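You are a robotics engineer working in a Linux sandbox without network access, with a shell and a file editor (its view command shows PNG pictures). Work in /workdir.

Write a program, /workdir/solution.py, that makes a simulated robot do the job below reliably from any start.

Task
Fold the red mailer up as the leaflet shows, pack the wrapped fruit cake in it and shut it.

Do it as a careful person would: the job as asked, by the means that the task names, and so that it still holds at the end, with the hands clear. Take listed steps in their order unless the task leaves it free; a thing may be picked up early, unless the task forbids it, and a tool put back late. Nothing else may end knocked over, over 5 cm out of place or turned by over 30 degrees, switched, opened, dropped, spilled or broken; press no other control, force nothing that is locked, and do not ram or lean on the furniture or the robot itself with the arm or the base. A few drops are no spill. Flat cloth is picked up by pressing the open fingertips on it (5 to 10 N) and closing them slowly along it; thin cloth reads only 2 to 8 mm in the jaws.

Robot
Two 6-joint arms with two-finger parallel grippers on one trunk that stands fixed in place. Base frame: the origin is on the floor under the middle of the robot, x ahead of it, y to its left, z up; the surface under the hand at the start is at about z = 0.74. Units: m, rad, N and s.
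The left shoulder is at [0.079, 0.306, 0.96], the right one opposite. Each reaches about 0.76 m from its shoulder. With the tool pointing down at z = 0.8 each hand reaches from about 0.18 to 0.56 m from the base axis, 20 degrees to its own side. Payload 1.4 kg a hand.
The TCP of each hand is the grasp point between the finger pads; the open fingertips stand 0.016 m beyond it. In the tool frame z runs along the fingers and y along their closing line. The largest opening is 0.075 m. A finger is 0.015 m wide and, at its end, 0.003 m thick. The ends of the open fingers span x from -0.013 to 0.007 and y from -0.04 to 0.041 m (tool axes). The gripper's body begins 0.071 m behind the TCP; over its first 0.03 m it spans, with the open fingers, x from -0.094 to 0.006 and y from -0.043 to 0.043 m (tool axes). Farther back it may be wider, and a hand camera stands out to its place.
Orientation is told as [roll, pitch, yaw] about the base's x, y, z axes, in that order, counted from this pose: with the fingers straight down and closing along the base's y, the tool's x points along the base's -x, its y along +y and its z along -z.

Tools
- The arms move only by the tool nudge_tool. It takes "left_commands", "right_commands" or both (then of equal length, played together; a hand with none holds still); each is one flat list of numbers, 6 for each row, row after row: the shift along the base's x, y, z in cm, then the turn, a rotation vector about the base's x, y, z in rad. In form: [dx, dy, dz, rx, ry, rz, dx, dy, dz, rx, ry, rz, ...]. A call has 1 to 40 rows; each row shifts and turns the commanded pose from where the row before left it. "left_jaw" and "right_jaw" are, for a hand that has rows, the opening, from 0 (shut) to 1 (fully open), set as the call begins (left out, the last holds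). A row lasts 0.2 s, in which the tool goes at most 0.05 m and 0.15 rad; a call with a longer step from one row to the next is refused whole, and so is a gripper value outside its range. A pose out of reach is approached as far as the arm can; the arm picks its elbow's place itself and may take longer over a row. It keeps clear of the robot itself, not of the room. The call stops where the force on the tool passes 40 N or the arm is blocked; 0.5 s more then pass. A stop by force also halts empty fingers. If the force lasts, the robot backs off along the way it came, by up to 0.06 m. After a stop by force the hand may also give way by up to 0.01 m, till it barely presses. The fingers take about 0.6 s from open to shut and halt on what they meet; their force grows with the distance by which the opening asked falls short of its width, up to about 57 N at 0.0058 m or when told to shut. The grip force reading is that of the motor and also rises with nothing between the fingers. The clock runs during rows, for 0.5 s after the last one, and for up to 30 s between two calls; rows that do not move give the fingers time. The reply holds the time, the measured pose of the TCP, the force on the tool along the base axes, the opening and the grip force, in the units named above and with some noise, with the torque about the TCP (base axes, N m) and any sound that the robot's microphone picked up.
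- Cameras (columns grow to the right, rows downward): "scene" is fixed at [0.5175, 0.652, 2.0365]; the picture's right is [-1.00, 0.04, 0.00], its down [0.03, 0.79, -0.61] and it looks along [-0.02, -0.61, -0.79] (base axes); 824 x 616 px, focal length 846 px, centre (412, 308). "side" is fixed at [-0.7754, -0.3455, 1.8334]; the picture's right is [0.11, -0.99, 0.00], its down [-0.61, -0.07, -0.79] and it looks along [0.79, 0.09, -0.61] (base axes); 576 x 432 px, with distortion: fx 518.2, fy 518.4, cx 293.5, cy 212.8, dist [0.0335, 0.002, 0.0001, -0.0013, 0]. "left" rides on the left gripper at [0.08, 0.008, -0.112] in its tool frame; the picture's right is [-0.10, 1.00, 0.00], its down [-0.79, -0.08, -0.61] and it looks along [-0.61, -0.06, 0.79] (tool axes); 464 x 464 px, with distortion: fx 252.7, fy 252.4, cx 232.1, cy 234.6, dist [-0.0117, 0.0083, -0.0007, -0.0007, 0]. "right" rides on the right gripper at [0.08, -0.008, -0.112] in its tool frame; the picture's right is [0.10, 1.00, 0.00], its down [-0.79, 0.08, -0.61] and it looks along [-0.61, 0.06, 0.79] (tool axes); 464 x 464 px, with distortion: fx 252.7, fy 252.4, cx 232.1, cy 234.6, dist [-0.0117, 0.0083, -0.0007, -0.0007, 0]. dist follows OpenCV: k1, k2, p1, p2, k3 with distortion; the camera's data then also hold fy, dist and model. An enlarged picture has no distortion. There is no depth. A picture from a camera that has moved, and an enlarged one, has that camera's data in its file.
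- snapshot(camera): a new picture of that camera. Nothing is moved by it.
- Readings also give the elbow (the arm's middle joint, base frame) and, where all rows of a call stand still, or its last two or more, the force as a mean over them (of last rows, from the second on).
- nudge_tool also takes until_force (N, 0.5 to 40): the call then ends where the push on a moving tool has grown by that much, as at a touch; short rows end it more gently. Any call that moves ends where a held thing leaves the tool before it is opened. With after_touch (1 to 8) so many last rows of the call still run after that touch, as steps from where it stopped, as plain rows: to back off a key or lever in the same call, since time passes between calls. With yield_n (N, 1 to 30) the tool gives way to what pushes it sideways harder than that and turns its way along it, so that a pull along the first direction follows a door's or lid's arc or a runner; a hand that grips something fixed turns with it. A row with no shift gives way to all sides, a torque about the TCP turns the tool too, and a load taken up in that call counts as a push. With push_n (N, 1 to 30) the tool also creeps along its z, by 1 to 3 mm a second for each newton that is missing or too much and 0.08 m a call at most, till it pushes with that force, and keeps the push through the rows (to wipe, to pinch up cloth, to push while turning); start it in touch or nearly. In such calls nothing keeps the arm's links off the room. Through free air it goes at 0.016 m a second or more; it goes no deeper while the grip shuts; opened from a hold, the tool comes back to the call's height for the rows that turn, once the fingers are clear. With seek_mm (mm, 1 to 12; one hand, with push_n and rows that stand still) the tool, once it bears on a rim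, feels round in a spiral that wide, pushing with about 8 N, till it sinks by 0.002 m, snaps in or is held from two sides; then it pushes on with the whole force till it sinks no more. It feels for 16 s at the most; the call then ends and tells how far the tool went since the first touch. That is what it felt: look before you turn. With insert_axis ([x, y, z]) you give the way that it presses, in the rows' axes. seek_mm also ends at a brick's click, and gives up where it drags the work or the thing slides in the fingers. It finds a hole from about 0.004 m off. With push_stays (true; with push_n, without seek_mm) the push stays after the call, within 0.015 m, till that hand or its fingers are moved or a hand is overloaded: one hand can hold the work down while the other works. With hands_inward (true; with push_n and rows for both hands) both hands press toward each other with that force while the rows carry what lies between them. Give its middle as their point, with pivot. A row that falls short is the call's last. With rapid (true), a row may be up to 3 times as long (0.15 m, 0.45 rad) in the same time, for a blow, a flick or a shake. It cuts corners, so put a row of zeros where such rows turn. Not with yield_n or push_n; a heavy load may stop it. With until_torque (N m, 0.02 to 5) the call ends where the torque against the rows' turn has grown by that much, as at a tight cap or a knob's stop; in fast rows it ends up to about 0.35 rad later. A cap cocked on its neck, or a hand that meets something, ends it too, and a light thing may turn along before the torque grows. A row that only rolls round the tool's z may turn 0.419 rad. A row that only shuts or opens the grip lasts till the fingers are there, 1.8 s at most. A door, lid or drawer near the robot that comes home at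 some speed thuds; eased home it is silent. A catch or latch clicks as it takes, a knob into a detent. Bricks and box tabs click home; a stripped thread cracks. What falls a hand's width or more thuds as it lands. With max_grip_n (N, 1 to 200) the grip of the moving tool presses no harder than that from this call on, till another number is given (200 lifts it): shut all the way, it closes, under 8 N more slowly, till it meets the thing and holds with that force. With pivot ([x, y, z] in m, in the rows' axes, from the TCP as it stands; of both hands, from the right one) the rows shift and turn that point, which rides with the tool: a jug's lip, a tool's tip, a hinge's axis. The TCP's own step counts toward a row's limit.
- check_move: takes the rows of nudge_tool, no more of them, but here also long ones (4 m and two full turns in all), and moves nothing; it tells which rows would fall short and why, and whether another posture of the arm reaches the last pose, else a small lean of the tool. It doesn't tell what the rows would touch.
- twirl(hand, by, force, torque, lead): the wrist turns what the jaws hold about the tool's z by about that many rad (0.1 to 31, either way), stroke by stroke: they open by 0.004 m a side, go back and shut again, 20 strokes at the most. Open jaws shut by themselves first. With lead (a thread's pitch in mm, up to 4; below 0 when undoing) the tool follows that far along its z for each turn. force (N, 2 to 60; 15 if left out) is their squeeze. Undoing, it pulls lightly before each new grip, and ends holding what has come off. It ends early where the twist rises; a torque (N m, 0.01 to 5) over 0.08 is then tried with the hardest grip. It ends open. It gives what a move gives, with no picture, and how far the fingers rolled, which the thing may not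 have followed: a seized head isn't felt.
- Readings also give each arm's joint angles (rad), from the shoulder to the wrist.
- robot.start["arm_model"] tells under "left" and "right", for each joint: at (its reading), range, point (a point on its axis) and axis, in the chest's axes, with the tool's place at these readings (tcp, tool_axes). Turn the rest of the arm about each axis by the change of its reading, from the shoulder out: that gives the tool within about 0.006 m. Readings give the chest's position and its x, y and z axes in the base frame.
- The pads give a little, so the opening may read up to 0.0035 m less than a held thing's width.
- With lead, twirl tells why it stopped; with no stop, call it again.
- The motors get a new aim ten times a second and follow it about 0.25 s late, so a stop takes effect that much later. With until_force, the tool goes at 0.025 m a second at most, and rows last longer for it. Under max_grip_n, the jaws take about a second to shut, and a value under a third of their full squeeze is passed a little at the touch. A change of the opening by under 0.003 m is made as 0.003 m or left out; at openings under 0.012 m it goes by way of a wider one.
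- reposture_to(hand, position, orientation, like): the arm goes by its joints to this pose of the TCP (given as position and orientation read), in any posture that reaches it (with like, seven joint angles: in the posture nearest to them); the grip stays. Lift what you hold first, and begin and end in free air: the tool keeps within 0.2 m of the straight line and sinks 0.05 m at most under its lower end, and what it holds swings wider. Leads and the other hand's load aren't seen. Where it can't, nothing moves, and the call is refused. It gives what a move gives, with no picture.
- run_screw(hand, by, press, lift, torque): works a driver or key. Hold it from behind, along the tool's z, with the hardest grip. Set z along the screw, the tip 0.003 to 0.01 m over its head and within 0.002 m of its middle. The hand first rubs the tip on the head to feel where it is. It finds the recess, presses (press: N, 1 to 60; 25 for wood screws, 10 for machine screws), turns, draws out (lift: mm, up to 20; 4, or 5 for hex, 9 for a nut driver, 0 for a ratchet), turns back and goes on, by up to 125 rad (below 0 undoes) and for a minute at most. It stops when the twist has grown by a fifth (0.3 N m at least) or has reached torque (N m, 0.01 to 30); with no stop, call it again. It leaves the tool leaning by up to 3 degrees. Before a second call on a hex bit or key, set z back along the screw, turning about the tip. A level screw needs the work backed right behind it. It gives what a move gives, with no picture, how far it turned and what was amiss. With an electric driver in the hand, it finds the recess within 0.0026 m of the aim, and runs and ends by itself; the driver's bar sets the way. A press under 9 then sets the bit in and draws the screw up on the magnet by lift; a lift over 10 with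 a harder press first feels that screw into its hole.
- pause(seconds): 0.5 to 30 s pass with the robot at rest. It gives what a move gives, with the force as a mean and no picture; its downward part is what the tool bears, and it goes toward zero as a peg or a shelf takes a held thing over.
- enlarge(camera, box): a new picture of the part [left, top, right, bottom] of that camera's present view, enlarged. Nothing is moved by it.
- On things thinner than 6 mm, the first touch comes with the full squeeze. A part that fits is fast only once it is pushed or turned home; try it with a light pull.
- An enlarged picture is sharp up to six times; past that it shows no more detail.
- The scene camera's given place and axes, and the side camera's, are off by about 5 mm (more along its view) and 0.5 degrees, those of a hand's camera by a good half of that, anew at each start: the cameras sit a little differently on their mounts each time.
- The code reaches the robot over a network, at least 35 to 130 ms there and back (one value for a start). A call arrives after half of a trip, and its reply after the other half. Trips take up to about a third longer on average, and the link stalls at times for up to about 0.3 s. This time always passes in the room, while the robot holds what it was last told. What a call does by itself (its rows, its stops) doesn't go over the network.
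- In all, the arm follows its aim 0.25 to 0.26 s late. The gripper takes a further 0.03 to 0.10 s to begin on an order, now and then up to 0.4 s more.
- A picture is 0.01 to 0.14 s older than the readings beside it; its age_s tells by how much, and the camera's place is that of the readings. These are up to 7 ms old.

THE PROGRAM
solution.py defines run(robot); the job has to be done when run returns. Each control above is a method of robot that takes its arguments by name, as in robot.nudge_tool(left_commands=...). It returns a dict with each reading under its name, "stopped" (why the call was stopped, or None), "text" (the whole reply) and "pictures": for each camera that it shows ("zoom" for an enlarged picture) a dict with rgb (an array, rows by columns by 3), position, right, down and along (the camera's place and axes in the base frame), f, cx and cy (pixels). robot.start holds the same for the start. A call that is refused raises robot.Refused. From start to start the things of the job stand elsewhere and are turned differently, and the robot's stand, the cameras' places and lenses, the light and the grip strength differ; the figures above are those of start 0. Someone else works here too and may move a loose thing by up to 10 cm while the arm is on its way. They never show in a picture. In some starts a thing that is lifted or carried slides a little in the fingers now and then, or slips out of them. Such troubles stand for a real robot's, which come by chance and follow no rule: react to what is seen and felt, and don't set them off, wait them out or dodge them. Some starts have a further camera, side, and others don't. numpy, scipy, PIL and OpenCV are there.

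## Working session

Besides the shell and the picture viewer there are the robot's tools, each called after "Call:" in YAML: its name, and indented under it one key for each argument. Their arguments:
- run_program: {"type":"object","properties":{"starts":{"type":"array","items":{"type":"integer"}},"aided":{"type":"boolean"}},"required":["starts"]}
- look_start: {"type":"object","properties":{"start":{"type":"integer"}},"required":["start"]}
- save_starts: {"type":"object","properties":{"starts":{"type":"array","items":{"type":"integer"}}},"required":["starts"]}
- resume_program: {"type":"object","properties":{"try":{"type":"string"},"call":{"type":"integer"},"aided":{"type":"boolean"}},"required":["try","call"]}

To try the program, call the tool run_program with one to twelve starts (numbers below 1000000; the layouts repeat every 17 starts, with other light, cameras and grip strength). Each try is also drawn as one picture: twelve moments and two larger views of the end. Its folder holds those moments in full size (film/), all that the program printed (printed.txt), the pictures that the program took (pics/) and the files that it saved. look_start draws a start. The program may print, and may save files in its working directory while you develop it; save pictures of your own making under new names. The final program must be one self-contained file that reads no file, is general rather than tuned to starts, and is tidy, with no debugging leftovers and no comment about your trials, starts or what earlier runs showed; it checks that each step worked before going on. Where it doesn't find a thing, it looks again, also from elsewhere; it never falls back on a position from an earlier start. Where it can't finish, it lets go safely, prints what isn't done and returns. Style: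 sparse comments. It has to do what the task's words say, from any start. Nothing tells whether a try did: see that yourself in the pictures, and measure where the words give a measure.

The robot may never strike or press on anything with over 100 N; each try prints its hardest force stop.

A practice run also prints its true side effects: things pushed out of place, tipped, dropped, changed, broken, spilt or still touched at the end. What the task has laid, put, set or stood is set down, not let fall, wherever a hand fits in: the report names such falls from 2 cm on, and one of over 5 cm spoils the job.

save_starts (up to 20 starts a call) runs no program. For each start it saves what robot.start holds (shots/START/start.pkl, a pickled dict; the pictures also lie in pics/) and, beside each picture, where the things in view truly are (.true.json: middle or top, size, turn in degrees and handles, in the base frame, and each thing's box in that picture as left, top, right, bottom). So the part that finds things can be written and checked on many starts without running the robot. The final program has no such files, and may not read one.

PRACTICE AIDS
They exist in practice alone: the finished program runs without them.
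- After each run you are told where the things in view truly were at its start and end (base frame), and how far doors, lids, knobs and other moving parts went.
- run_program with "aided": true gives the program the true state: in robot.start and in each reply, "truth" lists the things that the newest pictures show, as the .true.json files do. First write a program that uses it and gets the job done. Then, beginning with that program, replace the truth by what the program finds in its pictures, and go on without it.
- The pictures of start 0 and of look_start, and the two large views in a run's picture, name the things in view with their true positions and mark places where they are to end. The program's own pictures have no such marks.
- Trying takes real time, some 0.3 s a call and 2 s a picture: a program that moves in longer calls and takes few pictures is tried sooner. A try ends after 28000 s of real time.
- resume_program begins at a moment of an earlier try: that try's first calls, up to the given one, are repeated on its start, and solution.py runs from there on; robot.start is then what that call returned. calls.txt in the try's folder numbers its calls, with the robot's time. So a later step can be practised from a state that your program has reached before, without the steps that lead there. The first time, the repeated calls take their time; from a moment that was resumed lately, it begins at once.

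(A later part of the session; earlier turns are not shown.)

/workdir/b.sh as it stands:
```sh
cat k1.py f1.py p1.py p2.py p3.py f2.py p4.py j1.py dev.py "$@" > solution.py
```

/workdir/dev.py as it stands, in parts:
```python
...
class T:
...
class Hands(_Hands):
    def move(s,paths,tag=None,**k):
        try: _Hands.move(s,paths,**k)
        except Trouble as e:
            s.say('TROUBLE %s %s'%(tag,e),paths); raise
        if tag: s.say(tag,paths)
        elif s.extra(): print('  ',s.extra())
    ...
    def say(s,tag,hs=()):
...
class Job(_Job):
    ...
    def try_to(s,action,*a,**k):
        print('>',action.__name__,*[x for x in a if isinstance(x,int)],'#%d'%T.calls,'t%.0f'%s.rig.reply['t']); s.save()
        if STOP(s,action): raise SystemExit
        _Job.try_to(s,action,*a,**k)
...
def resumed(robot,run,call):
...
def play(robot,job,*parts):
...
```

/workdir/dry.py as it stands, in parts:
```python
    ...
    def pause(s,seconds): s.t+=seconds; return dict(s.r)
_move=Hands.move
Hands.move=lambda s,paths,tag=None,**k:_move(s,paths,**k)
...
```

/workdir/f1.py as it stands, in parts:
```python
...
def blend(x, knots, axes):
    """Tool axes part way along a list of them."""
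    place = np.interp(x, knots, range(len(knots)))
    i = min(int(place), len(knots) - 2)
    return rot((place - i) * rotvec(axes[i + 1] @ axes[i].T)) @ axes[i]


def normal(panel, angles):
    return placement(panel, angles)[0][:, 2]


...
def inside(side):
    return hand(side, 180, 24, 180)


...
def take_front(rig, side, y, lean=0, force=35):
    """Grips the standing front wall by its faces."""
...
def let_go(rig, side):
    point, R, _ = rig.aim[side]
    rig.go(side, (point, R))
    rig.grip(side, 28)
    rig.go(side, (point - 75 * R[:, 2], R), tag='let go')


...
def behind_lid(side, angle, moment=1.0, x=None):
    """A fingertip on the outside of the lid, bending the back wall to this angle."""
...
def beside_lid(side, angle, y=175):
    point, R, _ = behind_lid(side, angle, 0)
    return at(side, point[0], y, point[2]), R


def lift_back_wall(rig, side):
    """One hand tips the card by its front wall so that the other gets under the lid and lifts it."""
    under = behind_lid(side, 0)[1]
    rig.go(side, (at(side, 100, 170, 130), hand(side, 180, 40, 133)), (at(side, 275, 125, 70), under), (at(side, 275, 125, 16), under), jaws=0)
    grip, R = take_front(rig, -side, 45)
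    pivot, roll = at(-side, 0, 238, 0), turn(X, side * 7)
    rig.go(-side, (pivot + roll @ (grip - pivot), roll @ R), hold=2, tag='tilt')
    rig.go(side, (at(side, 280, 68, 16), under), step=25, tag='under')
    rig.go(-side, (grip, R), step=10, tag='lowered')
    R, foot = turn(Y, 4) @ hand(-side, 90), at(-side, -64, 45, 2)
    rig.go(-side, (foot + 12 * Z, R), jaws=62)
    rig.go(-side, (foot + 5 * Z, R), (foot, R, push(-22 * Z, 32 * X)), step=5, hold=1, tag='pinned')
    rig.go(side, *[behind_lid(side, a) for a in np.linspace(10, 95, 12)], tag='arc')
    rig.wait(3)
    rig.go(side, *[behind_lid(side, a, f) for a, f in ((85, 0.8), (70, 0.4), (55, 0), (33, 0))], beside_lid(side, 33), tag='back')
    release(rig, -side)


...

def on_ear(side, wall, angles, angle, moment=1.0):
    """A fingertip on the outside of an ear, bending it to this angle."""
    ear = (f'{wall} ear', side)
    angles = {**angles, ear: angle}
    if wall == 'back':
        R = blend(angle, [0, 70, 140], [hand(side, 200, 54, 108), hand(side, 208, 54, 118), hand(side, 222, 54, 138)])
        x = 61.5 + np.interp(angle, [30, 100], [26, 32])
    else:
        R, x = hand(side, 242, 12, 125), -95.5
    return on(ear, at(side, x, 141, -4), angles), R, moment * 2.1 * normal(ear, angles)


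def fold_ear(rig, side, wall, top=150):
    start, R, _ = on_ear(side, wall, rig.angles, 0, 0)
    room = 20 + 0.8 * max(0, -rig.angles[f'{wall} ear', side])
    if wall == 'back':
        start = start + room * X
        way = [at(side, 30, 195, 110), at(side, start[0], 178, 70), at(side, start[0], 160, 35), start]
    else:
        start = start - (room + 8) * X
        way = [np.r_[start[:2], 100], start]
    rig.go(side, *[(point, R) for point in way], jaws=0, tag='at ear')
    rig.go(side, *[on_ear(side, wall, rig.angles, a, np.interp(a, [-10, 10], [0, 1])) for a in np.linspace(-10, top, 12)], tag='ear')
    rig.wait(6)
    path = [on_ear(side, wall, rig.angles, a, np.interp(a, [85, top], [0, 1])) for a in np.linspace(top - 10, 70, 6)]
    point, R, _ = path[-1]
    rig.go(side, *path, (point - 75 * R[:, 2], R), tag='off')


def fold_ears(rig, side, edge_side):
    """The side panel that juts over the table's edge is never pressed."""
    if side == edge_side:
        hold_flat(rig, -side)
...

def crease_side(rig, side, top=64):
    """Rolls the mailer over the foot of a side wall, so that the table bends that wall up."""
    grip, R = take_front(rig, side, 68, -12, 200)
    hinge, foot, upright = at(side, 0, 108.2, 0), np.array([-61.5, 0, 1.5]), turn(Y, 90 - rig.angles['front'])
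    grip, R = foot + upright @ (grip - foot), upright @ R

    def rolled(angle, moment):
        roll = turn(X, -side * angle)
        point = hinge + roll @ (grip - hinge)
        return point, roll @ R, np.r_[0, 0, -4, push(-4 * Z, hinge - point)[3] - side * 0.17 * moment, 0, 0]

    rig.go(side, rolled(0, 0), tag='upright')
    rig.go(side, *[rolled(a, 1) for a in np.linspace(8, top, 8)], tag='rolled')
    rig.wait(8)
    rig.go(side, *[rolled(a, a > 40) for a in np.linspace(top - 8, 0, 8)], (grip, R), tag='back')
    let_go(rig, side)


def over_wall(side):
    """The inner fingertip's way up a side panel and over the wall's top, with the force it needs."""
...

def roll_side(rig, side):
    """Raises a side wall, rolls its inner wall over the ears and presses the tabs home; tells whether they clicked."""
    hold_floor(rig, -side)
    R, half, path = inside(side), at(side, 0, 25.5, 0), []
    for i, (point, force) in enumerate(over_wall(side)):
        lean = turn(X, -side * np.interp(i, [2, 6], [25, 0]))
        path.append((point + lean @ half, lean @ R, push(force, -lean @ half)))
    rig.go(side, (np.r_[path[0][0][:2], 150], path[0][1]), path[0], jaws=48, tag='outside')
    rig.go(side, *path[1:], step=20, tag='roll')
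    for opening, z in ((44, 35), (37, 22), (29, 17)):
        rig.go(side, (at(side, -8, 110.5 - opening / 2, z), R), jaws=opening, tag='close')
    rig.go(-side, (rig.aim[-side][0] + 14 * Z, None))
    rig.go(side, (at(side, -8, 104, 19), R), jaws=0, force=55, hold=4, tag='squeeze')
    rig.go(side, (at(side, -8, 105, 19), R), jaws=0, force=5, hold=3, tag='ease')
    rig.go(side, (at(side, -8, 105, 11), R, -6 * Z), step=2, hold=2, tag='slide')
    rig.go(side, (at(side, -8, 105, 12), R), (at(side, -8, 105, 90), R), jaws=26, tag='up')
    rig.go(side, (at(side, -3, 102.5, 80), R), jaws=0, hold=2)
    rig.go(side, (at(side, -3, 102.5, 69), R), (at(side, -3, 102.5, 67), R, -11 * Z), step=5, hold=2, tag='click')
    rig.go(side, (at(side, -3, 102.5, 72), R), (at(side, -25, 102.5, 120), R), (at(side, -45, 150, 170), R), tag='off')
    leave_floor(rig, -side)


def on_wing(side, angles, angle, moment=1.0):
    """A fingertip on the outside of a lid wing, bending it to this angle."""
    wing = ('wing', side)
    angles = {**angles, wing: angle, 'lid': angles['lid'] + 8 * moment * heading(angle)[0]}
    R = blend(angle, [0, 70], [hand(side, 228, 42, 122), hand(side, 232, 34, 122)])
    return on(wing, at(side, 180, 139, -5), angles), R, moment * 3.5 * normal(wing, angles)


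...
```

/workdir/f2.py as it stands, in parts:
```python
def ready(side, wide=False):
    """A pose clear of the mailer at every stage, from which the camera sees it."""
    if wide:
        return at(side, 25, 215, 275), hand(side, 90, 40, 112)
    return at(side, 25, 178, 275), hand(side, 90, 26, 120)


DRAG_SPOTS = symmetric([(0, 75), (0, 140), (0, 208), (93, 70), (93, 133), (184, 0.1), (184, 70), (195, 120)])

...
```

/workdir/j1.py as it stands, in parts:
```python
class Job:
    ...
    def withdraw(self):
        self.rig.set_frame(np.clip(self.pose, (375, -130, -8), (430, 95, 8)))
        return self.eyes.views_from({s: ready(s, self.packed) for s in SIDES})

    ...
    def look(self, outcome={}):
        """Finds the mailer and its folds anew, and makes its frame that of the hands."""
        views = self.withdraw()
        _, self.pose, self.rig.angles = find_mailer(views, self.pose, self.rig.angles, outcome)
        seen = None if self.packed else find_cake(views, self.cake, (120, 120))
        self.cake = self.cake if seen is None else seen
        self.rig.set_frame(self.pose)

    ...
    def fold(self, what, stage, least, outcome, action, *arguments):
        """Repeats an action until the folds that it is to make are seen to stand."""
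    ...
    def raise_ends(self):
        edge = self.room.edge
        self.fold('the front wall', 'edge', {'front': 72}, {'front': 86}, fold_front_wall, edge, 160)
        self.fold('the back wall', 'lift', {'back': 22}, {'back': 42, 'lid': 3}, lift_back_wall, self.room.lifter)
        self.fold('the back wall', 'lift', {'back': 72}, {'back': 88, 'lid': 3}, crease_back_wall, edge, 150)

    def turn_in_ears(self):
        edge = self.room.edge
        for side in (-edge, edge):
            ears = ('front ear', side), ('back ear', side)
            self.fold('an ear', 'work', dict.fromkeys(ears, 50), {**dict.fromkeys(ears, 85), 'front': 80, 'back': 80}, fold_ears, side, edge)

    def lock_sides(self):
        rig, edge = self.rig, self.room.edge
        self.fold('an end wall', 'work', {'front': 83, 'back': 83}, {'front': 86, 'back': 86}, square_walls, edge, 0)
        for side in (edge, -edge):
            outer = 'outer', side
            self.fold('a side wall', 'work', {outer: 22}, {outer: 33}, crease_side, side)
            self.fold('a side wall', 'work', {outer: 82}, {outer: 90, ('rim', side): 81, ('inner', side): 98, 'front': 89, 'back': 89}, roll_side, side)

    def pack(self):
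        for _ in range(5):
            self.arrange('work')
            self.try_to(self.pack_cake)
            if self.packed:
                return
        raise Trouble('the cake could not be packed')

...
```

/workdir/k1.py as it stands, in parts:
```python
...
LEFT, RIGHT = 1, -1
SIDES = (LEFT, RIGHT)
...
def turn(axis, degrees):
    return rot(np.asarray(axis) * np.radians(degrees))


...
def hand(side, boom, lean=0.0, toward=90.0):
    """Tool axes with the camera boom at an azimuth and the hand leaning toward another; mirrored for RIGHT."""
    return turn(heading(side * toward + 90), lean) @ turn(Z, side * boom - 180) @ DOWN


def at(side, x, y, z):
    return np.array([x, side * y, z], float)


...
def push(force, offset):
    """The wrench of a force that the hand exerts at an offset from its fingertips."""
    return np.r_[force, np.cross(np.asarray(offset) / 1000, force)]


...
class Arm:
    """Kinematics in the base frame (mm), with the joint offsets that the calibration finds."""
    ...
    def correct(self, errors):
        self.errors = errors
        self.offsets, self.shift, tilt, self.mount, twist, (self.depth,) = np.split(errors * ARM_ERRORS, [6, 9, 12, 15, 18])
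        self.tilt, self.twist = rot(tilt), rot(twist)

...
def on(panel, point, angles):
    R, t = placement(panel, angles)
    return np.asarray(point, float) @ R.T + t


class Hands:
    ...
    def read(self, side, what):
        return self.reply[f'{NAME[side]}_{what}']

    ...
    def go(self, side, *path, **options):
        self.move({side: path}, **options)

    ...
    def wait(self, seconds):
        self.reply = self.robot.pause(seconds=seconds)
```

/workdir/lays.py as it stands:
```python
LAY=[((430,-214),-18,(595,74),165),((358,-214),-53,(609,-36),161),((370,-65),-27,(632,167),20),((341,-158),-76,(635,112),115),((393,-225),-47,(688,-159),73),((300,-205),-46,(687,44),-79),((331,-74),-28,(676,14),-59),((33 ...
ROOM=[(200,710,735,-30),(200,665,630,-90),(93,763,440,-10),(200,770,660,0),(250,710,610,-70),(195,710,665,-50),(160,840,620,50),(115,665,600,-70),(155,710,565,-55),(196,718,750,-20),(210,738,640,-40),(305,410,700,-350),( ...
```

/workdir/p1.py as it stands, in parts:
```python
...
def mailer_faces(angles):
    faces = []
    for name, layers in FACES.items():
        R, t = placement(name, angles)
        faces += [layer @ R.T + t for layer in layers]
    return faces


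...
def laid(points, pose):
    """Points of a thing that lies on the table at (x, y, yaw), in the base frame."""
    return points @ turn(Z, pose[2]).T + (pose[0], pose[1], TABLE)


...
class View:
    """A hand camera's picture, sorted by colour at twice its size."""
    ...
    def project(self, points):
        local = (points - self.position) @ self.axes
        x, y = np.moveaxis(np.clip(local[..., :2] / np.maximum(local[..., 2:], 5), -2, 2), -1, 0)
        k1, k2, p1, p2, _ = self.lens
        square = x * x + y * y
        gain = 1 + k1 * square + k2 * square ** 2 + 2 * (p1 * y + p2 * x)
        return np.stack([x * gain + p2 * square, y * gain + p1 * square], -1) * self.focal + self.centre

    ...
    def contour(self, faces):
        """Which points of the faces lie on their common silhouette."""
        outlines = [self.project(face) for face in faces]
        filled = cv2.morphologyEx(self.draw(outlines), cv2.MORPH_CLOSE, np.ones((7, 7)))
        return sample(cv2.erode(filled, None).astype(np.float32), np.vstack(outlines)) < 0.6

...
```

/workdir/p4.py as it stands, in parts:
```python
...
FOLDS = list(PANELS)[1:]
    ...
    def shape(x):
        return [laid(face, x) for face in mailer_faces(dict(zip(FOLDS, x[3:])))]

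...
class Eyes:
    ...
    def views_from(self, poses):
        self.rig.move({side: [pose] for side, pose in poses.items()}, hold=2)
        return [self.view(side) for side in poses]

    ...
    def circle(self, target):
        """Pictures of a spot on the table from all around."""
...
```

Call:
resume_program:
  try: "068_start2"
  call: 223
  aided: true

```text
start 2: the program ran to its end; ended at 469 s after 21 calls; force stops 0; side effects: none; picture: runs/069_start2/film.png
truly, at the start (base frame, m): red mailer middle [0.37, -0.065, 0.741], turned -117.0 degrees; wrapped fruit cake middle [0.632, 0.167, 0.759], turned 20.0 degrees; red mailer inside top [0.374, -0.066, 0.743], turned -117.0 degrees; red mailer left front ear middle [0.35, 0.095, 0.741], turned to -0.0 degrees (shut 90.0, open 0.0); red mailer right outer wall middle [0.306, -0.189, 0.741], turned to 0.0 degrees (shut 90.0, open 0.0); red mailer right front ear middle [0.228, -0.14, 0.741], turned to -0.0 degrees (shut 90.0, open 0.0); red mailer right wall top middle [0.29, -0.22, 0.741], turned to 0.0 degrees (shut 90.0, open 0.0); red mailer front wall middle [0.288, -0.022, 0.741], turned to 0.0 degrees (shut 90.0, open 0.0); red mailer right inner wall middle [0.275, -0.25, 0.741], turned to 0.0 degrees (shut 90.0, open 0.0); red mailer right back ear middle [0.391, -0.224, 0.741], turned to 0.0 degrees (shut 90.0, open 0.0); red mailer left outer wall middle [0.435, 0.06, 0.741], turned to 0.0 degrees (shut 90.0, open 0.0); red mailer left wall top middle [0.451, 0.091, 0.741], turned to 0.0 degrees (shut 90.0, open 0.0); red mailer back wall middle [0.453, -0.107, 0.741], turned to -0.0 degrees (shut 90.0, open 0.0); red mailer left inner wall middle [0.466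, 0.121, 0.741], turned to 0.0 degrees (shut 90.0, open 0.0); red mailer right lid wing middle [0.48, -0.256, 0.741], turned to 0.0 degrees (shut 90.0, open 0.0); red mailer lid middle [0.534, -0.149, 0.741], turned to -0.0 degrees (shut 90.0, open 0.0)
truly, at the end (base frame, m): red mailer middle [0.395, 0.063, 0.741], turned -81.0 degrees; wrapped fruit cake middle [0.664, 0.291, 0.759], turned -1.0 degrees; red mailer inside top [0.398, 0.063, 0.743], turned -81.0 degrees; red mailer left lid wing middle [0.478, 0.199, 0.858], turned to 1.1 degrees (shut 90.0, open 0.0); red mailer right lid wing middle [0.518, -0.039, 0.857], turned to -0.1 degrees (shut 90.0, open 0.0); red mailer tuck flap middle [0.528, 0.085, 0.939], turned to 0.8 degrees (shut 90.0, open 0.0); red mailer right back ear middle [0.458, -0.035, 0.78], turned to 85.7 degrees (shut 90.0, open 0.0); red mailer lid middle [0.498, 0.08, 0.856], turned to 0.9 degrees (shut 90.0, open 0.0); red mailer left back ear middle [0.45, 0.205, 0.767], turned to -12.7 degrees (shut 90.0, open 0.0); red mailer left front ear middle [0.308, 0.182, 0.771], turned to -1.0 degrees (shut 90.0, open 0.0); red mailer right front ear middle [0.351, -0.079, 0.771], turned to -0.9 degrees (shut 90.0, open 0.0); red mailer left wall top middle [0.366, 0.235, 0.742], turned to 0.4 degrees (shut 90.0, open 0.0); red mailer left inner wall middle [0.36, 0.269, 0.742], turned to 0.3 degrees (shut 90.0, open 0.0); red mailer right wall top middle [0.423, -0.11, 0.742], turned to -0.4 degrees (shut 90.0, open 0.0); red mailer right inner wall middle [0.429, -0.144, 0.742], turned to 0.4 degrees (shut 90.0, open 0.0); red mailer left outer wall middle [0.372, 0.201, 0.742], turned to 0.0 degrees (shut 90.0, open 0.0)
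truly, parts that move: red mailer left front ear turns from 90 (shut) to 0 (open) degrees: -0 at the start, -10.6 to -0 on the way, -1 at the end; red mailer right outer wall turns from 90 (shut) to 0 (open) degrees: 0 at the start, 0 to 2.2 on the way, 0 at the end; red mailer right front ear turns from 90 (shut) to 0 (open) degrees: -0 at the start, -10.6 to 0.3 on the way, -0.9 at the end; red mailer right wall top turns from 90 (shut) to 0 (open) degrees: 0 at the start, -0.4 to 1.3 on the way, -0.4 at the end; red mailer front wall turns from 90 (shut) to 0 (open) degrees: 0 at the start, 0 to 140 on the way, 82 at the end; red mailer right inner wall turns from 90 (shut) to 0 (open) degrees: 0 at the start, 0 to 0.6 on the way, 0.4 at the end; red mailer right back ear turns from 90 (shut) to 0 (open) degrees: 0 at the start, -27.8 to 146.2 on the way, 85.7 at the end; red mailer left outer wall turns from 90 (shut) to 0 (open) degrees: 0 at the start, -0.6 to 1.9 on the way, 0 at the end
   press l[-18 63 2] e[-8 1 -2] F[-1 1 13] w0.0 box[-2 1 0]/0 cake[301 182 -10]/0 Lbe=-13 Rbe=-13 fr=82 ba=88
   at ear r[97 -147 18] e[0 1 5] F[-1 0 0] w0.0
   a-10 r[76 -145 14] e[1 1 1] F[2 -1 -1] w0.0 Rbe=-2
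       87.5 -2.5
   a0 r[66 -147 15] e[-1 1 1] F[3 0 -1] w0.0 Rbe=7
       87.5 7.1
   a10 r[57 -146 15] e[-3 3 1] F[2 -1 -1] w0.0 Rbe=16
       87.5 15.6
   a20 r[50 -145 16] e[-2 3 2] F[2 0 0] w0.0 Rbe=22
       88.1 21.6
   a30 r[44 -143 16] e[-1 2 2] F[3 -1 -1] w0.0 Rbe=30
       88.1 30.0
   a40 r[36 -140 16] e[-2 2 2] F[2 -1 -1] w0.0 Rbe=41
       88.1 41.4
   a55 r[29 -131 22] e[-2 2 2] F[2 0 -1] w0.0 Rbe=57
       88.1 57.1
   a70 r[25 -121 28] e[-2 3 3] F[1 -1 -1] w0.0 Rbe=72
       88.1 72.3
   a100 r[26 -101 38] e[-1 3 3] F[1 -1 -1] w0.0 Rbe=102 ba=84
       84.5 101.5
   a130 r[32 -84 37] e[0 2 3] F[0 0 0] w0.0 Rbe=126 ba=78
       78.0 126.5
   a160 r[46 -74 36] e[0 -1 2] F[-3 -2 2] w0.0 Rbe=145 ba=69
       68.8 145.3
   off r[-7 -169 74] e[-1 0 2] F[1 1 -2] w0.0 Rbe=86
DONE
```

```bash
cd /workdir && python3 - <<'E'
s=open('f1.py').read()
def rep(a,b):
    global s
    assert s.count(a)==1,(a,s.count(a)); s=s.replace(a,b)
rep("pivot, roll = at(-side, 0, 238, 0), turn(X, side * 7)","pivot, roll = at(-side, 0, 238, 0), turn(X, side * 14)")
rep("for a in np.linspace(10, 95, 12)], tag='arc')\n    rig.wait(3)","for a in np.linspace(10, 80, 10)], tag='arc')\n    rig.wait(6)")
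rep("((85, 0.8), (70, 0.4), (55, 0), (33, 0))], beside_lid(side, 33)","((72, 0.8), (60, 0.4), (48, 0), (28, 0))], beside_lid(side, 28)")
a=s.index("def on_ear("); b=s.index("def crease_side(")
s=s[:a]+'''def on_ear(side, wall, angles, angle, moment=1.0):
    """A fingertip on the outside of an ear, bending it to this angle; pushed high up, the back wall would give instead."""
    ear = (f'{wall} ear', side)
    angles = {**angles, ear: angle}
    if wall == 'back':
        R = blend(angle, [0, 70, 140], [hand(side, 200, 54, 108), hand(side, 208, 54, 118), hand(side, 222, 54, 138)])
        x, y = np.interp(angle, [40, 100], [73.5, 93.5]), np.interp(angle, [40, 100], [148, 141])
    else:
        R, x, y = hand(side, 242, 12, 125), -95.5, 141
    return on(ear, at(side, x, y, -4), angles), R, moment * 2.1 * normal(ear, angles)


def fold_ear(rig, side, wall, edge, top):
    """A side panel that may jut over the table's edge is never pressed."""
    (hold_flat if side == edge else hold_floor)(rig, -side)
    start, R, _ = on_ear(side, wall, rig.angles, 0, 0)
    if wall == 'back':
        start = start + 32 * X
        way = [at(side, 30, 195, 110), at(side, start[0], 178, 70), at(side, start[0], 165, 25), start]
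    else:
        start = start - 28 * X
        way = [np.r_[start[:2], 100], start]
    rig.go(side, *[(point, R) for point in way], jaws=0, tag='at ear')
    rig.go(side, *[on_ear(side, wall, rig.angles, a, np.interp(a, [-10, 10], [0, 1])) for a in np.linspace(-10, top, 14)], tag='ear')
    rig.wait(10)
    path = [on_ear(side, wall, rig.angles, a, np.interp(a, [85, top], [0, 1])) for a in np.linspace(top - 10, 75, 6)]
    point, R, _ = path[-1]
    rig.go(side, *path, (point - 75 * R[:, 2], R), tag='off')
    (release if side == edge else leave_floor)(rig, -side)


'''+s[b:]
rep('''def crease_side(rig, side, top=64):
    """Rolls the mailer over the foot of a side wall, so that the table bends that wall up."""
    grip, R = take_front(rig, side, 68, -12, 200)
    hinge, foot, upright = at(side, 0, 108.2, 0), np.array([-61.5, 0, 1.5]), turn(Y, 90 - rig.angles['front'])
    grip, R = foot + upright @ (grip - foot), upright @ R
''','''def hold_upright(rig, side, y, lean, force):
    """Grips the front wall, sets it upright and presses the mailer down by it."""
    grip, R = take_front(rig, side, y, lean, 200)
    foot, upright = np.array([-61.5, 0, 1.5]), turn(Y, 90 - rig.angles['front'])
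    grip, R = foot + upright @ (grip - foot), upright @ R
    rig.go(side, (grip, R, -force * Z), tag='upright')
    return grip, R


def crease_side(rig, side, top=64):
    """Rolls the mailer over the foot of a side wall, so that the table bends that wall up."""
    grip, R = hold_upright(rig, side, 68, -12, 4)
    hinge = at(side, 0, 108.2, 0)
''')
rep("    rig.go(side, rolled(0, 0), tag='upright')\n","")
a=s.index("def roll_side("); b=s.index("def on_wing(")
s=s[:a]+'''def square_back_wall(rig, side):
    """Folding the ears has opened the wall; while it leans, they stand too high for the inner wall to pass."""
    start = min(rig.angles['back'] - 10, 68)
    rig.go(side, (at(side, 0, 210, 190), hand(side, 170, 40, 120)), beside_lid(side, start), behind_lid(side, start, 0), jaws=0, tag='behind')
    rig.go(side, *[behind_lid(side, a, 0.3) for a in (72, 84, 97)], hold=8, tag='squared')
    rig.go(side, behind_lid(side, 85, 0), step=8)
    rig.go(side, behind_lid(side, 72, 0), beside_lid(side, 72, 190), (at(side, 0, 230, 190), hand(side, 170, 40, 120)), tag='off')


def roll_side(rig, side):
    """Raises a side wall, rolls its inner wall over the ears and presses the tabs home."""
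    grip, held = hold_upright(rig, -side, 62, 22, 12)
    square_back_wall(rig, side)
    R, half, path = inside(side), at(side, 0, 25.5, 0), []
    for i, (point, force) in enumerate(over_wall(side)):
        lean = turn(X, -side * np.interp(i, [2, 6], [25, 0]))
        path.append((point + lean @ half, lean @ R, push(force, -lean @ half)))
    rig.go(side, (np.r_[path[0][0][:2], 150], path[0][1]), path[0], jaws=48, tag='outside')
    rig.go(side, *path[1:], step=20, tag='roll')
    for opening, z in ((44, 35), (37, 22), (29, 17)):
        rig.go(side, (at(side, -8, 110.5 - opening / 2, z), R), jaws=opening, tag='close')
    rig.go(-side, (grip, held), tag='eased')
    rig.move({side: [(at(side, -8, 104, 19), R)]}, jaws=0, force=55, hold=4, tag='squeeze'); rig.say('holder', [-side])
    rig.go(side, (at(side, -8, 105, 19), R), jaws=0, force=5, hold=3, tag='ease')
    rig.go(side, (at(side, -8, 105, 11), R, -6 * Z), step=2, hold=2, tag='slide'); rig.say('holder', [-side])
    rig.go(side, (at(side, -8, 105, 12), R), (at(side, -8, 105, 90), R), (at(side, -25, 105, 120), R), (at(side, -45, 150, 170), R), jaws=26, tag='up')
    let_go(rig, -side)


'''+s[b:]
open('f1.py','w').write(s)

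s=open('f2.py').read()
rep('''DRAG_SPOTS =''','''def before(side):
    """A pose from which the camera sees the mailer from the robot's side."""
    return at(side, -60, 150, 200), hand(side, 165, 14, 150)


DRAG_SPOTS =''')
open('f2.py','w').write(s)

s=open('j1.py').read()
rep('''        views = self.withdraw()
        _, self.pose''','''        views = self.withdraw()
        views += self.eyes.views_from({s: before(s) for s in SIDES})
        self.rig.move({s: [ready(s, self.packed)] for s in SIDES})
        _, self.pose''')
rep("{'back': 42, 'lid': 3}","{'back': 36}"); rep("{'back': 88, 'lid': 3}","{'back': 88, ('back ear', LEFT): -13, ('back ear', RIGHT): -13}")
a=s.index("    def turn_in_ears"); b=s.index("    def pack(self)")
s=s[:a]+'''    def turn_in_ears(self):
        for wall in ('back', 'front'):
            for side in SIDES:
                ear = f'{wall} ear', side
                self.fold('an ear', 'work', {ear: 60}, {ear: 87, wall: 72}, fold_ear, side, wall, self.room.edge, 160 if wall == 'back' else 155)

    def lock_sides(self):
        sides = self.room.edge, -self.room.edge
        for side in sides:
            self.fold('a side wall', 'work', {('outer', side): 22}, {('outer', side): 33, 'front': 83}, crease_side, side)
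        for side in sides:
            locked = {('outer', side): 90, ('rim', side): 81, ('inner', side): 98, ('front ear', side): 90, ('back ear', side): 90, 'front': 89, 'back': 89}
            self.fold('a side wall', 'work', {('outer', side): 82}, locked, roll_side, side)

'''+s[b:]
open('j1.py','w').write(s)
E
cat > x2.py <<'E'


def run(robot):
    job = resumed(robot, '068', 223)
    T.n = 0
    def stop(job, action):
        T.n += 1
        return T.n > 15 or action.__name__ in ('slide',) and T.tilt > 20
    globals()['STOP'] = stop
    play(robot, job, job.turn_in_ears, job.lock_sides, job.pack, job.shut)
E
sh b.sh x2.py; python3 dry.py 2 7
```

```text
2: cake [656. 246.  -5.] box [374.  84. -26.] box [392.  42.   0.]Traceback (most recent call last):
  File "/workdir/dry.py", line 51, in <module>
    for i in sys.argv[1:]: dry(int(i))
                           ~~~^^^^^^^^
  File "/workdir/dry.py", line 47, in dry
    for part in (job.set_out, job.raise_ends, job.turn_in_ears, job.lock_sides, job.pack, job.shut): part()
                                                                                                     ~~~~^^
  File "<string>", line 168, in lock_sides
  File "<string>", line 132, in fold
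  File "/workdir/dry.py", line 37, in try_to
    t(action,*a,**k); n=action.__name__
    ~^^^^^^^^^^^^^^^
  File "<string>", line 100, in try_to
  File "<string>", line 246, in roll_side
AttributeError: 'Hands' object has no attribute 'say'
```

```bash
cd /workdir && sed -i 's/^_move=Hands.move/Hands.say=lambda *a:None\n_move=Hands.move/' dry.py && python3 dry.py 2 7 11
```

```text
2: cake [656. 246.  -5.] box [374.  84. -26.] box [392.  42.   0.] DONE calls 303 t 825
7: cake [656. 150. 166.] box [371.  51. -28.] box [389. -27.   0.] DONE calls 303 t 825
11: cake [656. 198. 170.] box [404.   0.   0.] DONE calls 293 t 804
```

Call:
resume_program:
  try: "068_start2"
  call: 223
  aided: true

```text
start 2: the program ran to its end; ended at 966 s after 248 calls; force stops 0; side effects: none; picture: runs/070_start2/film.png
truly, at the start (base frame, m): red mailer middle [0.37, -0.065, 0.741], turned -117.0 degrees; wrapped fruit cake middle [0.632, 0.167, 0.759], turned 20.0 degrees; red mailer inside top [0.374, -0.066, 0.743], turned -117.0 degrees; red mailer left front ear middle [0.35, 0.095, 0.741], turned to -0.0 degrees (shut 90.0, open 0.0); red mailer right outer wall middle [0.306, -0.189, 0.741], turned to 0.0 degrees (shut 90.0, open 0.0); red mailer right front ear middle [0.228, -0.14, 0.741], turned to -0.0 degrees (shut 90.0, open 0.0); red mailer right wall top middle [0.29, -0.22, 0.741], turned to 0.0 degrees (shut 90.0, open 0.0); red mailer front wall middle [0.288, -0.022, 0.741], turned to 0.0 degrees (shut 90.0, open 0.0); red mailer right inner wall middle [0.275, -0.25, 0.741], turned to 0.0 degrees (shut 90.0, open 0.0); red mailer right back ear middle [0.391, -0.224, 0.741], turned to 0.0 degrees (shut 90.0, open 0.0);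 red mailer left outer wall middle [0.435, 0.06, 0.741], turned to 0.0 degrees (shut 90.0, open 0.0); red mailer left wall top middle [0.451, 0.091, 0.741], turned to 0.0 degrees (shut 90.0, open 0.0); red mailer back wall middle [0.453, -0.107, 0.741], turned to -0.0 degrees (shut 90.0, open 0.0); red mailer left inner wall middle [0.466, 0.121, 0.741], turned to 0.0 degrees (shut 90.0, open 0.0); red mailer right lid wing middle [0.48, -0.256, 0.741], turned to 0.0 degrees (shut 90.0, open 0.0); red mailer lid middle [0.534, -0.149, 0.741], turned to -0.0 degrees (shut 90.0, open 0.0)
truly, at the end (base frame, m): red mailer middle [0.397, 0.056, 0.741], turned -89.0 degrees; wrapped fruit cake middle [0.664, 0.291, 0.759], turned -1.0 degrees; red mailer inside top [0.401, 0.056, 0.743], turned -89.0 degrees; red mailer left lid wing middle [0.452, 0.178, 0.865], turned to 0.9 degrees (shut 90.0, open 0.0); red mailer right lid wing middle [0.458, -0.063, 0.865], turned to -0.5 degrees (shut 90.0, open 0.0); red mailer tuck flap middle [0.451, 0.057, 0.952], turned to 1.4 degrees (shut 90.0, open 0.0); red mailer left wall top middle [0.395, 0.161, 0.805], turned to 82.5 degrees (shut 90.0, open 0.0); red mailer right inner wall middle [0.401, -0.097, 0.795], turned to 55.9 degrees (shut 90.0, open 0.0); red mailer lid middle [0.455, 0.058, 0.864], turned to 1.2 degrees (shut 90.0, open 0.0); red mailer right wall top middle [0.402, -0.113, 0.766], turned to 47.5 degrees (shut 90.0, open 0.0); red mailer left outer wall middle [0.394, 0.165, 0.773], turned to 89.6 degrees (shut 90.0, open 0.0); red mailer left inner wall middle [0.395, 0.157, 0.774], turned to 96.7 degrees (shut 90.0, open 0.0); red mailer left back ear middle [0.428, 0.162, 0.771], turned to 89.6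 degrees (shut 90.0, open 0.0); red mailer right back ear middle [0.433, -0.049, 0.771], turned to 87.7 degrees (shut 90.0, open 0.0); red mailer left front ear middle [0.361, 0.16, 0.772], turned to 89.6 degrees (shut 90.0, open 0.0); red mailer right front ear middle [0.366, -0.049, 0.772], turned to 91.7 degrees (shut 90.0, open 0.0)
truly, parts that move: red mailer left front ear turns from 90 (shut) to 0 (open) degrees: -0 at the start, -1 to 154.1 on the way, 89.6 at the end; red mailer right outer wall turns from 90 (shut) to 0 (open) degrees: 0 at the start, -0.1 to 90.4 on the way, 20.1 at the end; red mailer right front ear turns from 90 (shut) to 0 (open) degrees: -0 at the start, -1 to 158.9 on the way, 91.7 at the end; red mailer right wall top turns from 90 (shut) to 0 (open) degrees: 0 at the start, -0.4 to 99.1 on the way, 47.5 at the end; red mailer front wall turns from 90 (shut) to 0 (open) degrees: 0 at the start, 0 to 91.3 on the way, 90.1 at the end; red mailer right inner wall turns from 90 (shut) to 0 (open) degrees: 0 at the start, 0 to 110.9 on the way, 55.9 at the end; red mailer right back ear turns from 90 (shut) to 0 (open) degrees: 0 at the start, -12.8 to 151.3 on the way, 87.7 at the end; red mailer left outer wall turns from 90 (shut) to 0 (open) degrees: 0 at the start, 0 to 90.4 on the way, 89.6 at the end
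104(90) Ro=19(20) Rr=76(55) Ri=50(63)
   cake ('[666 275 -5]', (2, 134, 225), '[1.3 -4.8 -2.8]')
> roll_side -1 #415 t860
   upright l[-63 61 24] e[-2 -1 -2] F[1 0 10] w2.1 Rbe=90 Ro=20
   behind r[152 -54 186] e[-1 1 2] F[-3 -1 -1] w0.0
   squared r[53 -53 200] e[13 2 6] F[4 -1 1] w0.0 li=7 <the left forearm leant on something, up to 4 N>
   off r[1 -230 192] e[1 0 2] F[1 -1 0] w0.0 li=2
   outside r[-11 -258 25] e[-3 0 3] F[0 1 1] w47.7
   roll r[-13 -101 51] e[-5 -8 -1] F[0 1 1] w47.7 Ri=66 Ro=14
   close r[-10 -89 39] e[-2 -1 4] F[0 -1 0] w43.7 Ro=19
   close r[-10 -92 26] e[-2 0 4] F[0 0 0] w36.6 Ri=63 Ro=17
   close r[-9 -94 22] e[-1 2 5] F[-2 1 6] w28.6
   eased l[-63 60 25] e[-2 -2 -1] F[-1 1 0] w2.1
   squeeze r[-8 -104 22] e[0 0 3] F[-1 0 4] w2.1 Rbe=94 Ro=19 fr=90
   holder l[-62 60 25] e[-1 -2 0] F[-1 1 2] w2.1
   ease r[-6 -104 23] e[2 1 4] F[0 0 3] w2.7 box[0 -1 -1]/0
   slide r[-7 -106 15] e[1 -1 4] F[-1 -1 12] w2.9 Rbe=92 Ro=16
   holder l[-62 60 25] e[-1 -2 0] F[2 0 0] w2.1
   up r[-45 -150 172] e[0 0 2] F[1 1 0] w25.9 Rr=50 Ri=58
   let go l[-62 89 94] e[0 -1 -1] F[0 0 0] w28.2
look #443 bad 0.000 [395 49 1] err [2.0 0.7 -0.6] fr=95(90) ba=90(90) Rfe=93(92) Rbe=105(90) Ro=20(20) Rr=62(50) Ri=51(58)
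   cake ('[664 275 -3]', (2, 140, 237), '[-0.0 -4.6 -1.3]')
> roll_side -1 #443 t913
   upright l[-63 63 25] e[-1 1 0] F[0 0 17] w2.1 Rbe=90 Ro=20
   behind r[150 -55 186] e[-3 0 2] F[-1 0 1] w0.0
   squared r[54 -54 200] e[13 1 6] F[3 -2 1] w0.0 li=7 <the left forearm leant on something, up to 5 N>
   off r[1 -229 191] e[1 1 1] F[2 0 1] w0.0 li=2
   outside r[-9 -259 25] e[-1 0 3] F[0 -1 1] w47.7
   roll r[-16 -101 50] e[-8 -8 -2] F[-2 0 0] w47.7 Ro=18
   close r[-11 -90 37] e[-3 -1 2] F[0 -1 2] w43.7 Ro=20
   close r[-10 -92 25] e[-2 0 3] F[0 1 0] w36.6
   close r[-10 -97 19] e[-2 -1 2] F[0 0 1] w28.6 Ro=18
   eased l[-62 61 27] e[-1 -1 2] F[-2 1 0] w2.1
   squeeze r[-9 -105 20] e[-1 -1 1] F[2 1 0] w1.9 Ro=20
   holder l[-62 60 27] e[0 -2 2] F[-1 1 1] w2.1
   ease r[-9 -106 20] e[-1 -1 1] F[1 1 0] w2.7
   slide r[-10 -106 16] e[-2 -1 5] F[-3 -1 15] w2.9
   holder l[-62 61 27] e[0 -1 2] F[0 0 0] w2.1
   up r[-47 -148 172] e[-2 2 2] F[0 0 -1] w25.8 Li=97 Rr=48 Ri=56
   let go l[-61 89 95] e[0 -1 0] F[-1 0 0] w28.2
look #471 bad 0.000 [397 51 0] err [2.5 2.5 -0.0] fr=95(90) ba=92(91) Lo=95(90) Rfe=93(92) Rbe=101(88) Ro=17(20) Rr=56(48) Ri=53(56)
   cake ('[665 275 -4]', (2, 148, 243), '[0.1 -4.7 -2.2]')
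GAVE UP a side wall would not stay folded
```

```bash
cd /workdir && grep -v "^   cake" runs/070_start2/printed.txt | head -112 | cut -c1-190
```

```text
> fold_ear 1 1 160 #223 t432
   press r[-2 -210 -2] e[-2 -5 -3] F[2 0 18] w0.0 box[-2 1 0]/0 cake[301 182 -10]/0 Lbe=-13 Rbe=-13 ba=88 fr=82
   at ear l[96 147 15] e[-3 -1 2] F[0 1 1] w0.0
   ear l[46 71 36] e[1 -2 2] F[-1 0 -1] w0.0 box[-5 0 1]/0 Lbe=151 ba=68
   off l[-4 172 72] e[0 -1 1] F[0 0 -1] w0.0 Lbe=90
look #238 bad 0.000 [390 54 9] err [2.2 -0.3 -0.1] ba=69(68) Lbe=94(90)
> slide #238 t473
   carried l[-58 40 26] e[-1 -3 1] F[0 0 1] w2.2 box[1 -6 -8]/0
   let go l[-70 56 97] e[-5 -2 -2] F[0 0 -1] w28.3
look #252 bad 0.001 [393 49 1] err [1.4 0.3 -0.6]
> fold_ear -1 1 160 #252 t495
   press l[-19 62 1] e[-9 0 -2] F[-2 2 13] w0.0
   at ear r[102 -149 14] e[-1 -1 3] F[1 -1 1] w0.0
   ear r[57 -75 40] e[1 -1 2] F[-1 -2 2] w0.0 Rbe=151 ba=61
   off r[6 -172 80] e[0 1 0] F[1 0 -2] w0.0 Rbe=90 ba=64
look #267 bad 0.001 [394 49 1] err [1.9 0.5 -0.6] ba=65(64) Rbe=98(90)
> fold_ear 1 1 155 #267 t538
   press r[-3 -210 -2] e[-3 -5 -2] F[2 1 18] w0.0
   at ear l[-102 137 35] e[-2 -4 1] F[0 1 1] w0.0
   ear l[-52 73 38] e[-6 -2 0] F[1 1 0] w0.0 Lfe=154 fr=70
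   off l[-45 133 111] e[-2 0 -2] F[1 0 -1] w0.0 Lfe=92
look #282 bad 0.000 [394 49 0] err [2.4 -0.0 -0.7] fr=75(70) Lfe=92(92)
> fold_ear -1 1 155 #282 t583
   press l[-19 63 2] e[-9 1 -2] F[0 1 11] w0.0
   at ear r[-105 -141 33] e[2 0 1] F[0 0 1] w0.0
   ear r[-59 -75 42] e[-5 0 1] F[1 0 0] w0.0 Rfe=158
   off r[-50 -131 118] e[0 1 0] F[-1 -1 0] w0.0 Rfe=95
look #297 bad 0.000 [395 49 1] err [2.4 0.3 -0.2] fr=74(69) Rfe=96(95)
> crease_side 1 #297 t627
   upright l[-66 67 25] e[-4 -1 0] F[-1 3 4] w1.9 fr=90
   rolled l[-65 112 48] e[-3 -2 0] F[-2 1 7] w1.9 box[-3 60 0]/64 Lo=64 ba=69
   back l[-64 66 27] e[-2 -2 1] F[0 -1 1] w1.9 box[-2 0 0]/0 Lo=34
   let go l[-64 53 98] e[-2 1 -1] F[0 1 0] w28.0 fr=83
look #314 bad 0.001 [394 48 1] err [1.3 -1.0 -0.4] fr=88(83) Lo=31(34) Li=6(0)
> crease_side -1 #314 t665
   upright r[-62 -67 25] e[-1 1 0] F[-1 -2 2] w1.9 fr=90
   rolled r[-63 -114 48] e[-1 -1 1] F[0 1 2] w1.9 box[0 -58 1]/63 Ro=63
   back r[-63 -67 28] e[-1 1 3] F[0 1 1] w1.9 box[-1 2 1]/1 Ro=33
   let go r[-62 -55 99] e[0 -3 0] F[0 -1 -1] w28.0 fr=83
look #331 bad 0.005 [395 50 2] err [1.2 -0.1 -0.7] fr=88(83) Ro=30(33)
> roll_side 1 #331 t702
   upright r[-62 -62 25] e[-1 0 0] F[-1 -2 12] w2.1 box[0 1 1]/0 ba=70 fr=90
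   behind l[174 54 175] e[-2 -1 1] F[0 0 -1] w0.0
   squared l[52 52 198] e[12 -3 4] F[5 1 2] w0.0 li=6 ba=92 fr=91 <the right forearm leant on something, up to 4 N>
   off l[-2 230 190] e[-2 0 0] F[2 0 0] w0.0 li=2 ba=88
   outside l[-9 256 24] e[-1 -2 2] F[-1 -1 1] w47.8
   roll l[-9 95 52] e[-1 2 1] F[0 0 3] w47.8 Lr=98 Li=13 Lo=89
   close l[-8 88 36] e[0 0 1] F[-1 1 3] w44.0 Li=32
   close l[-7 92 24] e[1 0 2] F[0 1 3] w34.7 Li=48 Lo=90
   close l[-6 95 20] e[2 -1 3] F[0 1 3] w29.1 Lfe=90 Li=56
   eased r[-62 -61 27] e[0 1 2] F[0 0 0] w2.1
   squeeze l[-6 102 21] e[2 -2 2] F[0 2 4] w8.5 box[0 -1 1]/0 Lr=70 Li=110 ba=86
   holder r[-63 -62 27] e[-1 0 1] F[-1 -1 1] w2.1
   ease l[-7 103 21] e[1 -2 2] F[1 0 4] w9.1
   slide l[-7 104 13] e[1 -1 2] F[-1 1 10] w9.3 Lr=82 Li=98 <heard: click, click>
   holder r[-63 -62 27] e[-1 0 1] F[-1 -1 0] w2.1 <heard: click, click>
   up l[-46 150 170] e[-1 0 0] F[0 0 -1] w26.2
   let go r[-62 -90 96] e[-1 0 1] F[0 1 -2] w28.2
look #359 bad 0.001 [397 52 2] err [2.1 3.2 -0.5] fr=95(90) ba=89(88) Lfe=92(90) Lbe=89(90) Lo=95(90) Lr=45(82) Li=31(97)
> roll_side -1 #359 t755
   upright l[-64 61 25] e[-2 -1 0] F[1 -1 16] w2.1
   behind r[151 -54 189] e[-2 1 5] F[0 0 0] w0.0
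   squared r[52 -55 198] e[12 0 4] F[2 -1 0] w0.0 li=7 ba=91
   off r[0 -231 192] e[0 -1 2] F[1 0 -2] w0.0 li=2
   outside r[-8 -257 26] e[0 1 4] F[1 -1 1] w47.5
   roll r[-7 -95 53] e[1 -2 2] F[1 1 2] w47.5 Rfe=93 Rr=98 Ri=12 Ro=88
   close r[-8 -92 39] e[0 -4 4] F[-1 -3 4] w43.7 Ri=30
   close r[-7 -94 26] e[1 -2 4] F[-2 0 4] w37.0 Ri=45 Ro=90
   close r[-6 -98 21] e[2 -2 4] F[0 -1 4] w27.2 Ri=59
   eased l[-64 59 27] e[-2 -3 1] F[-1 1 1] w2.1
   squeeze r[-6 -105 22] e[2 -1 3] F[1 -1 3] w8.6 box[-3 -1 1]/0 Rfe=90 Rr=69 Ri=111
   holder l[-64 60 27] e[-3 -2 1] F[0 0 4] w2.1
   ease r[-5 -106 21] e[3 -1 2] F[-1 -1 3] w8.6
   slide r[-6 -106 19] e[2 -1 8] F[-4 -2 26] w8.6
   holder l[-64 60 27] e[-3 -2 1] F[0 0 3] w2.1
   up r[-44 -151 172] e[1 -1 2] F[2 1 0] w25.6 Rr=54 Ri=62
   let go l[-64 89 95] e[-2 -1 0] F[0 0 -1] w28.2 Ro=51
look #387 bad 0.000 [396 50 2] err [2.0 -0.1 -0.7] fr=96(90) ba=91(91) Rfe=96(90) Rbe=89(89) Ro=53(51) Rr=84(54) Ri=24(62)
> roll_side -1 #387 t807
   upright l[-64 60 24] e[-3 -2 -1] F[0 0 13] w2.1
   behind r[151 -56 186] e[-2 -1 2] F[-2 0 0] w0.0
   squared r[52 -55 200] e[12 0 6] F[3 -2 1] w0.0 li=7 <the left forearm leant on something, up to 4 N>
   off r[-1 -229 192] e[-1 1 2] F[1 0 0] w0.0 li=2
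   outside r[-8 -258 24] e[0 0 2] F[0 1 1] w47.5
   roll r[-13 -103 55] e[-5 -10 4] F[-1 -1 8] w47.7 Rbe=88 Rfe=86 Rr=68 Ri=55 Ro=40
   close r[-15 -113 39] e[-7 -25 4] F[-1 -2 4] w44.0 Rbe=97 Rfe=96 Rr=82 Ri=57 Ro=22
   close r[-10 -93 25] e[-2 -1 3] F[0 1 0] w37.0 Rbe=102 Rfe=102 Rr=78 Ri=89
   close r[-8 -95 19] e[0 1 2] F[1 1 0] w29.0 Ri=94 Ro=24
   eased l[-63 60 25] e[-2 -2 0] F[0 -1 0] w2.1 Rbe=101
   squeeze r[-8 -103 19] e[0 1 0] F[1 1 0] w2.1 Rbe=93 Rfe=92 Ri=96 Ro=14
   holder l[-64 61 25] e[-2 -1 0] F[0 0 1] w2.1
   ease r[-9 -103 19] e[-1 2 0] F[1 1 0] w2.9
   slide r[-9 -104 14] e[-1 1 3] F[-2 0 10] w2.9
   holder l[-63 61 26] e[-2 -1 0] F[1 -1 0] w2.1
   up r[-48 -147 171] e[-3 3 1] F[2 1 0] w25.9 box[-4 -2 0]/0 Rr=55 Ri=63
   let go l[-61 88 94] e[1 -2 -1] F[1 0 0] w28.2
look #415 bad 0.000 [394 50 1] err [2.4 1.4 -0.5] fr=96(90) ba=90(91) Rfe=90(93) Rbe=104(90) Ro=19(20) Rr=76(55) Ri=50(63)
> roll_side -1 #415 t860
   upright l[-63 61 24] e[-2 -1 -2] F[1 0 10] w2.1 Rbe=90 Ro=20
   behind r[152 -54 186] e[-1 1 2] F[-3 -1 -1] w0.0
   squared r[53 -53 200] e[13 2 6] F[4 -1 1] w0.0 li=7 <the left forearm leant on something, up to 4 N>
   off r[1 -230 192] e[1 0 2] F[1 -1 0] w0.0 li=2
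   outside r[-11 -258 25] e[-3 0 3] F[0 1 1] w47.7
   roll r[-13 -101 51] e[-5 -8 -1] F[0 1 1] w47.7 Ri=66 Ro=14
   close r[-10 -89 39] e[-2 -1 4] F[0 -1 0] w43.7 Ro=19
   close r[-10 -92 26] e[-2 0 4] F[0 0 0] w36.6 Ri=63 Ro=17
   close r[-9 -94 22] e[-1 2 5] F[-2 1 6] w28.6
   eased l[-63 60 25] e[-2 -2 -1] F[-1 1 0] w2.1
   squeeze r[-8 -104 22] e[0 0 3] F[-1 0 4] w2.1 Rbe=94 Ro=19 fr=90
   holder l[-62 60 25] e[-1 -2 0] F[-1 1 2] w2.1
   ease r[-6 -104 23] e[2 1 4] F[0 0 3] w2.7 box[0 -1 -1]/0
   slide r[-7 -106 15] e[1 -1 4] F[-1 -1 12] w2.9 Rbe=92 Ro=16
```

```bash
cd /workdir
cat > off.py <<'E'
import pickle,time,sys,glob,copy
for f in 'k1 f1 p1 p2 p3 f2 p4'.split(): exec(open(f+'.py').read())
np.set_printoptions(precision=1,suppress=True,linewidth=200)
def sn(k): return k[:2] if isinstance(k,str) else 'RL'[k[1]>0]+(k[0][0]+'e' if 'ear' in k[0] else k[0][0])
class Log:
    def __init__(s,run):
        s.st,s.log,s.marks=pickle.load(open(glob.glob(f'runs/{run}*/log.pkl')[0],'rb')); s.looks=[m for m in s.marks if m[0]=='mailer']; s.cakes=[m for m in s.marks if m[0]=='cake']
    def view(s,n):
        l=s.log[n]; a=Arm(s.st,l['side']); a.correct(l['err']); return View(dict(l['pic'],rgb=cv2.imdecode(l['pic']['rgb'],1)),a,l['w'])
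    def truth(s,n,what='box'):
        l=s.log[n]; a,b=l['gauge']; p=l[what]
        return np.r_[b[:2]+turn(Z,b[2]-a[2])[:2,:2]@(p-a)[:2],p[2]+b[2]-a[2]],{k:l['ang'].get(k,0) for k in FOLDS}
def faces_at(pose,ang): return [laid(f,pose) for f in mailer_faces(ang)]
def show(v,faces=None,crop=False,r=2):
    im=np.clip(v.rgb[...,::-1],0,255).astype('u1').copy(); im[v.hidden]=im[v.hidden]*0.6+(90,0,0)
    if faces is not None:
        P=v.project(np.vstack(faces)[v.contour(faces)])
        for p in P: cv2.circle(im,(int(p[0]*4),int(p[1]*4)),r*4,(0,255,0),-1,cv2.LINE_AA,2)
        if crop:
            c=np.clip(P,0,927); m=(c.min(0)+c.max(0))/2; h=min(464,int(np.ptp(c,axis=0).max()/2+20)); m=np.clip(m,h,928-h).astype(int); im=im[m[1]-h:m[1]+h,m[0]-h:m[0]+h]
    return im
def sheet(ims,cols=4,w=380):
    ims=[cv2.resize(i,(w,int(w*i.shape[0]/i.shape[1])),interpolation=cv2.INTER_AREA) for i in ims]
    while len(ims)%cols: ims.append(ims[0]*0)
    cv2.imwrite('v/m.png',np.vstack([np.hstack(ims[k:k+cols]) for k in range(0,len(ims),cols)]))
E
python3 - <<'E'
exec(open('/workdir/off.py').read())
L=Log('070'); m=L.looks[7]; print(m[1],L.log[m[1][0]]['call'])
p,a=L.truth(m[1][0]); F=faces_at(p,a)
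sheet([show(L.view(n),F,True,1) for n in m[1]],2,600)
E
```

```text
[28, 29, 30, 31] 354
```

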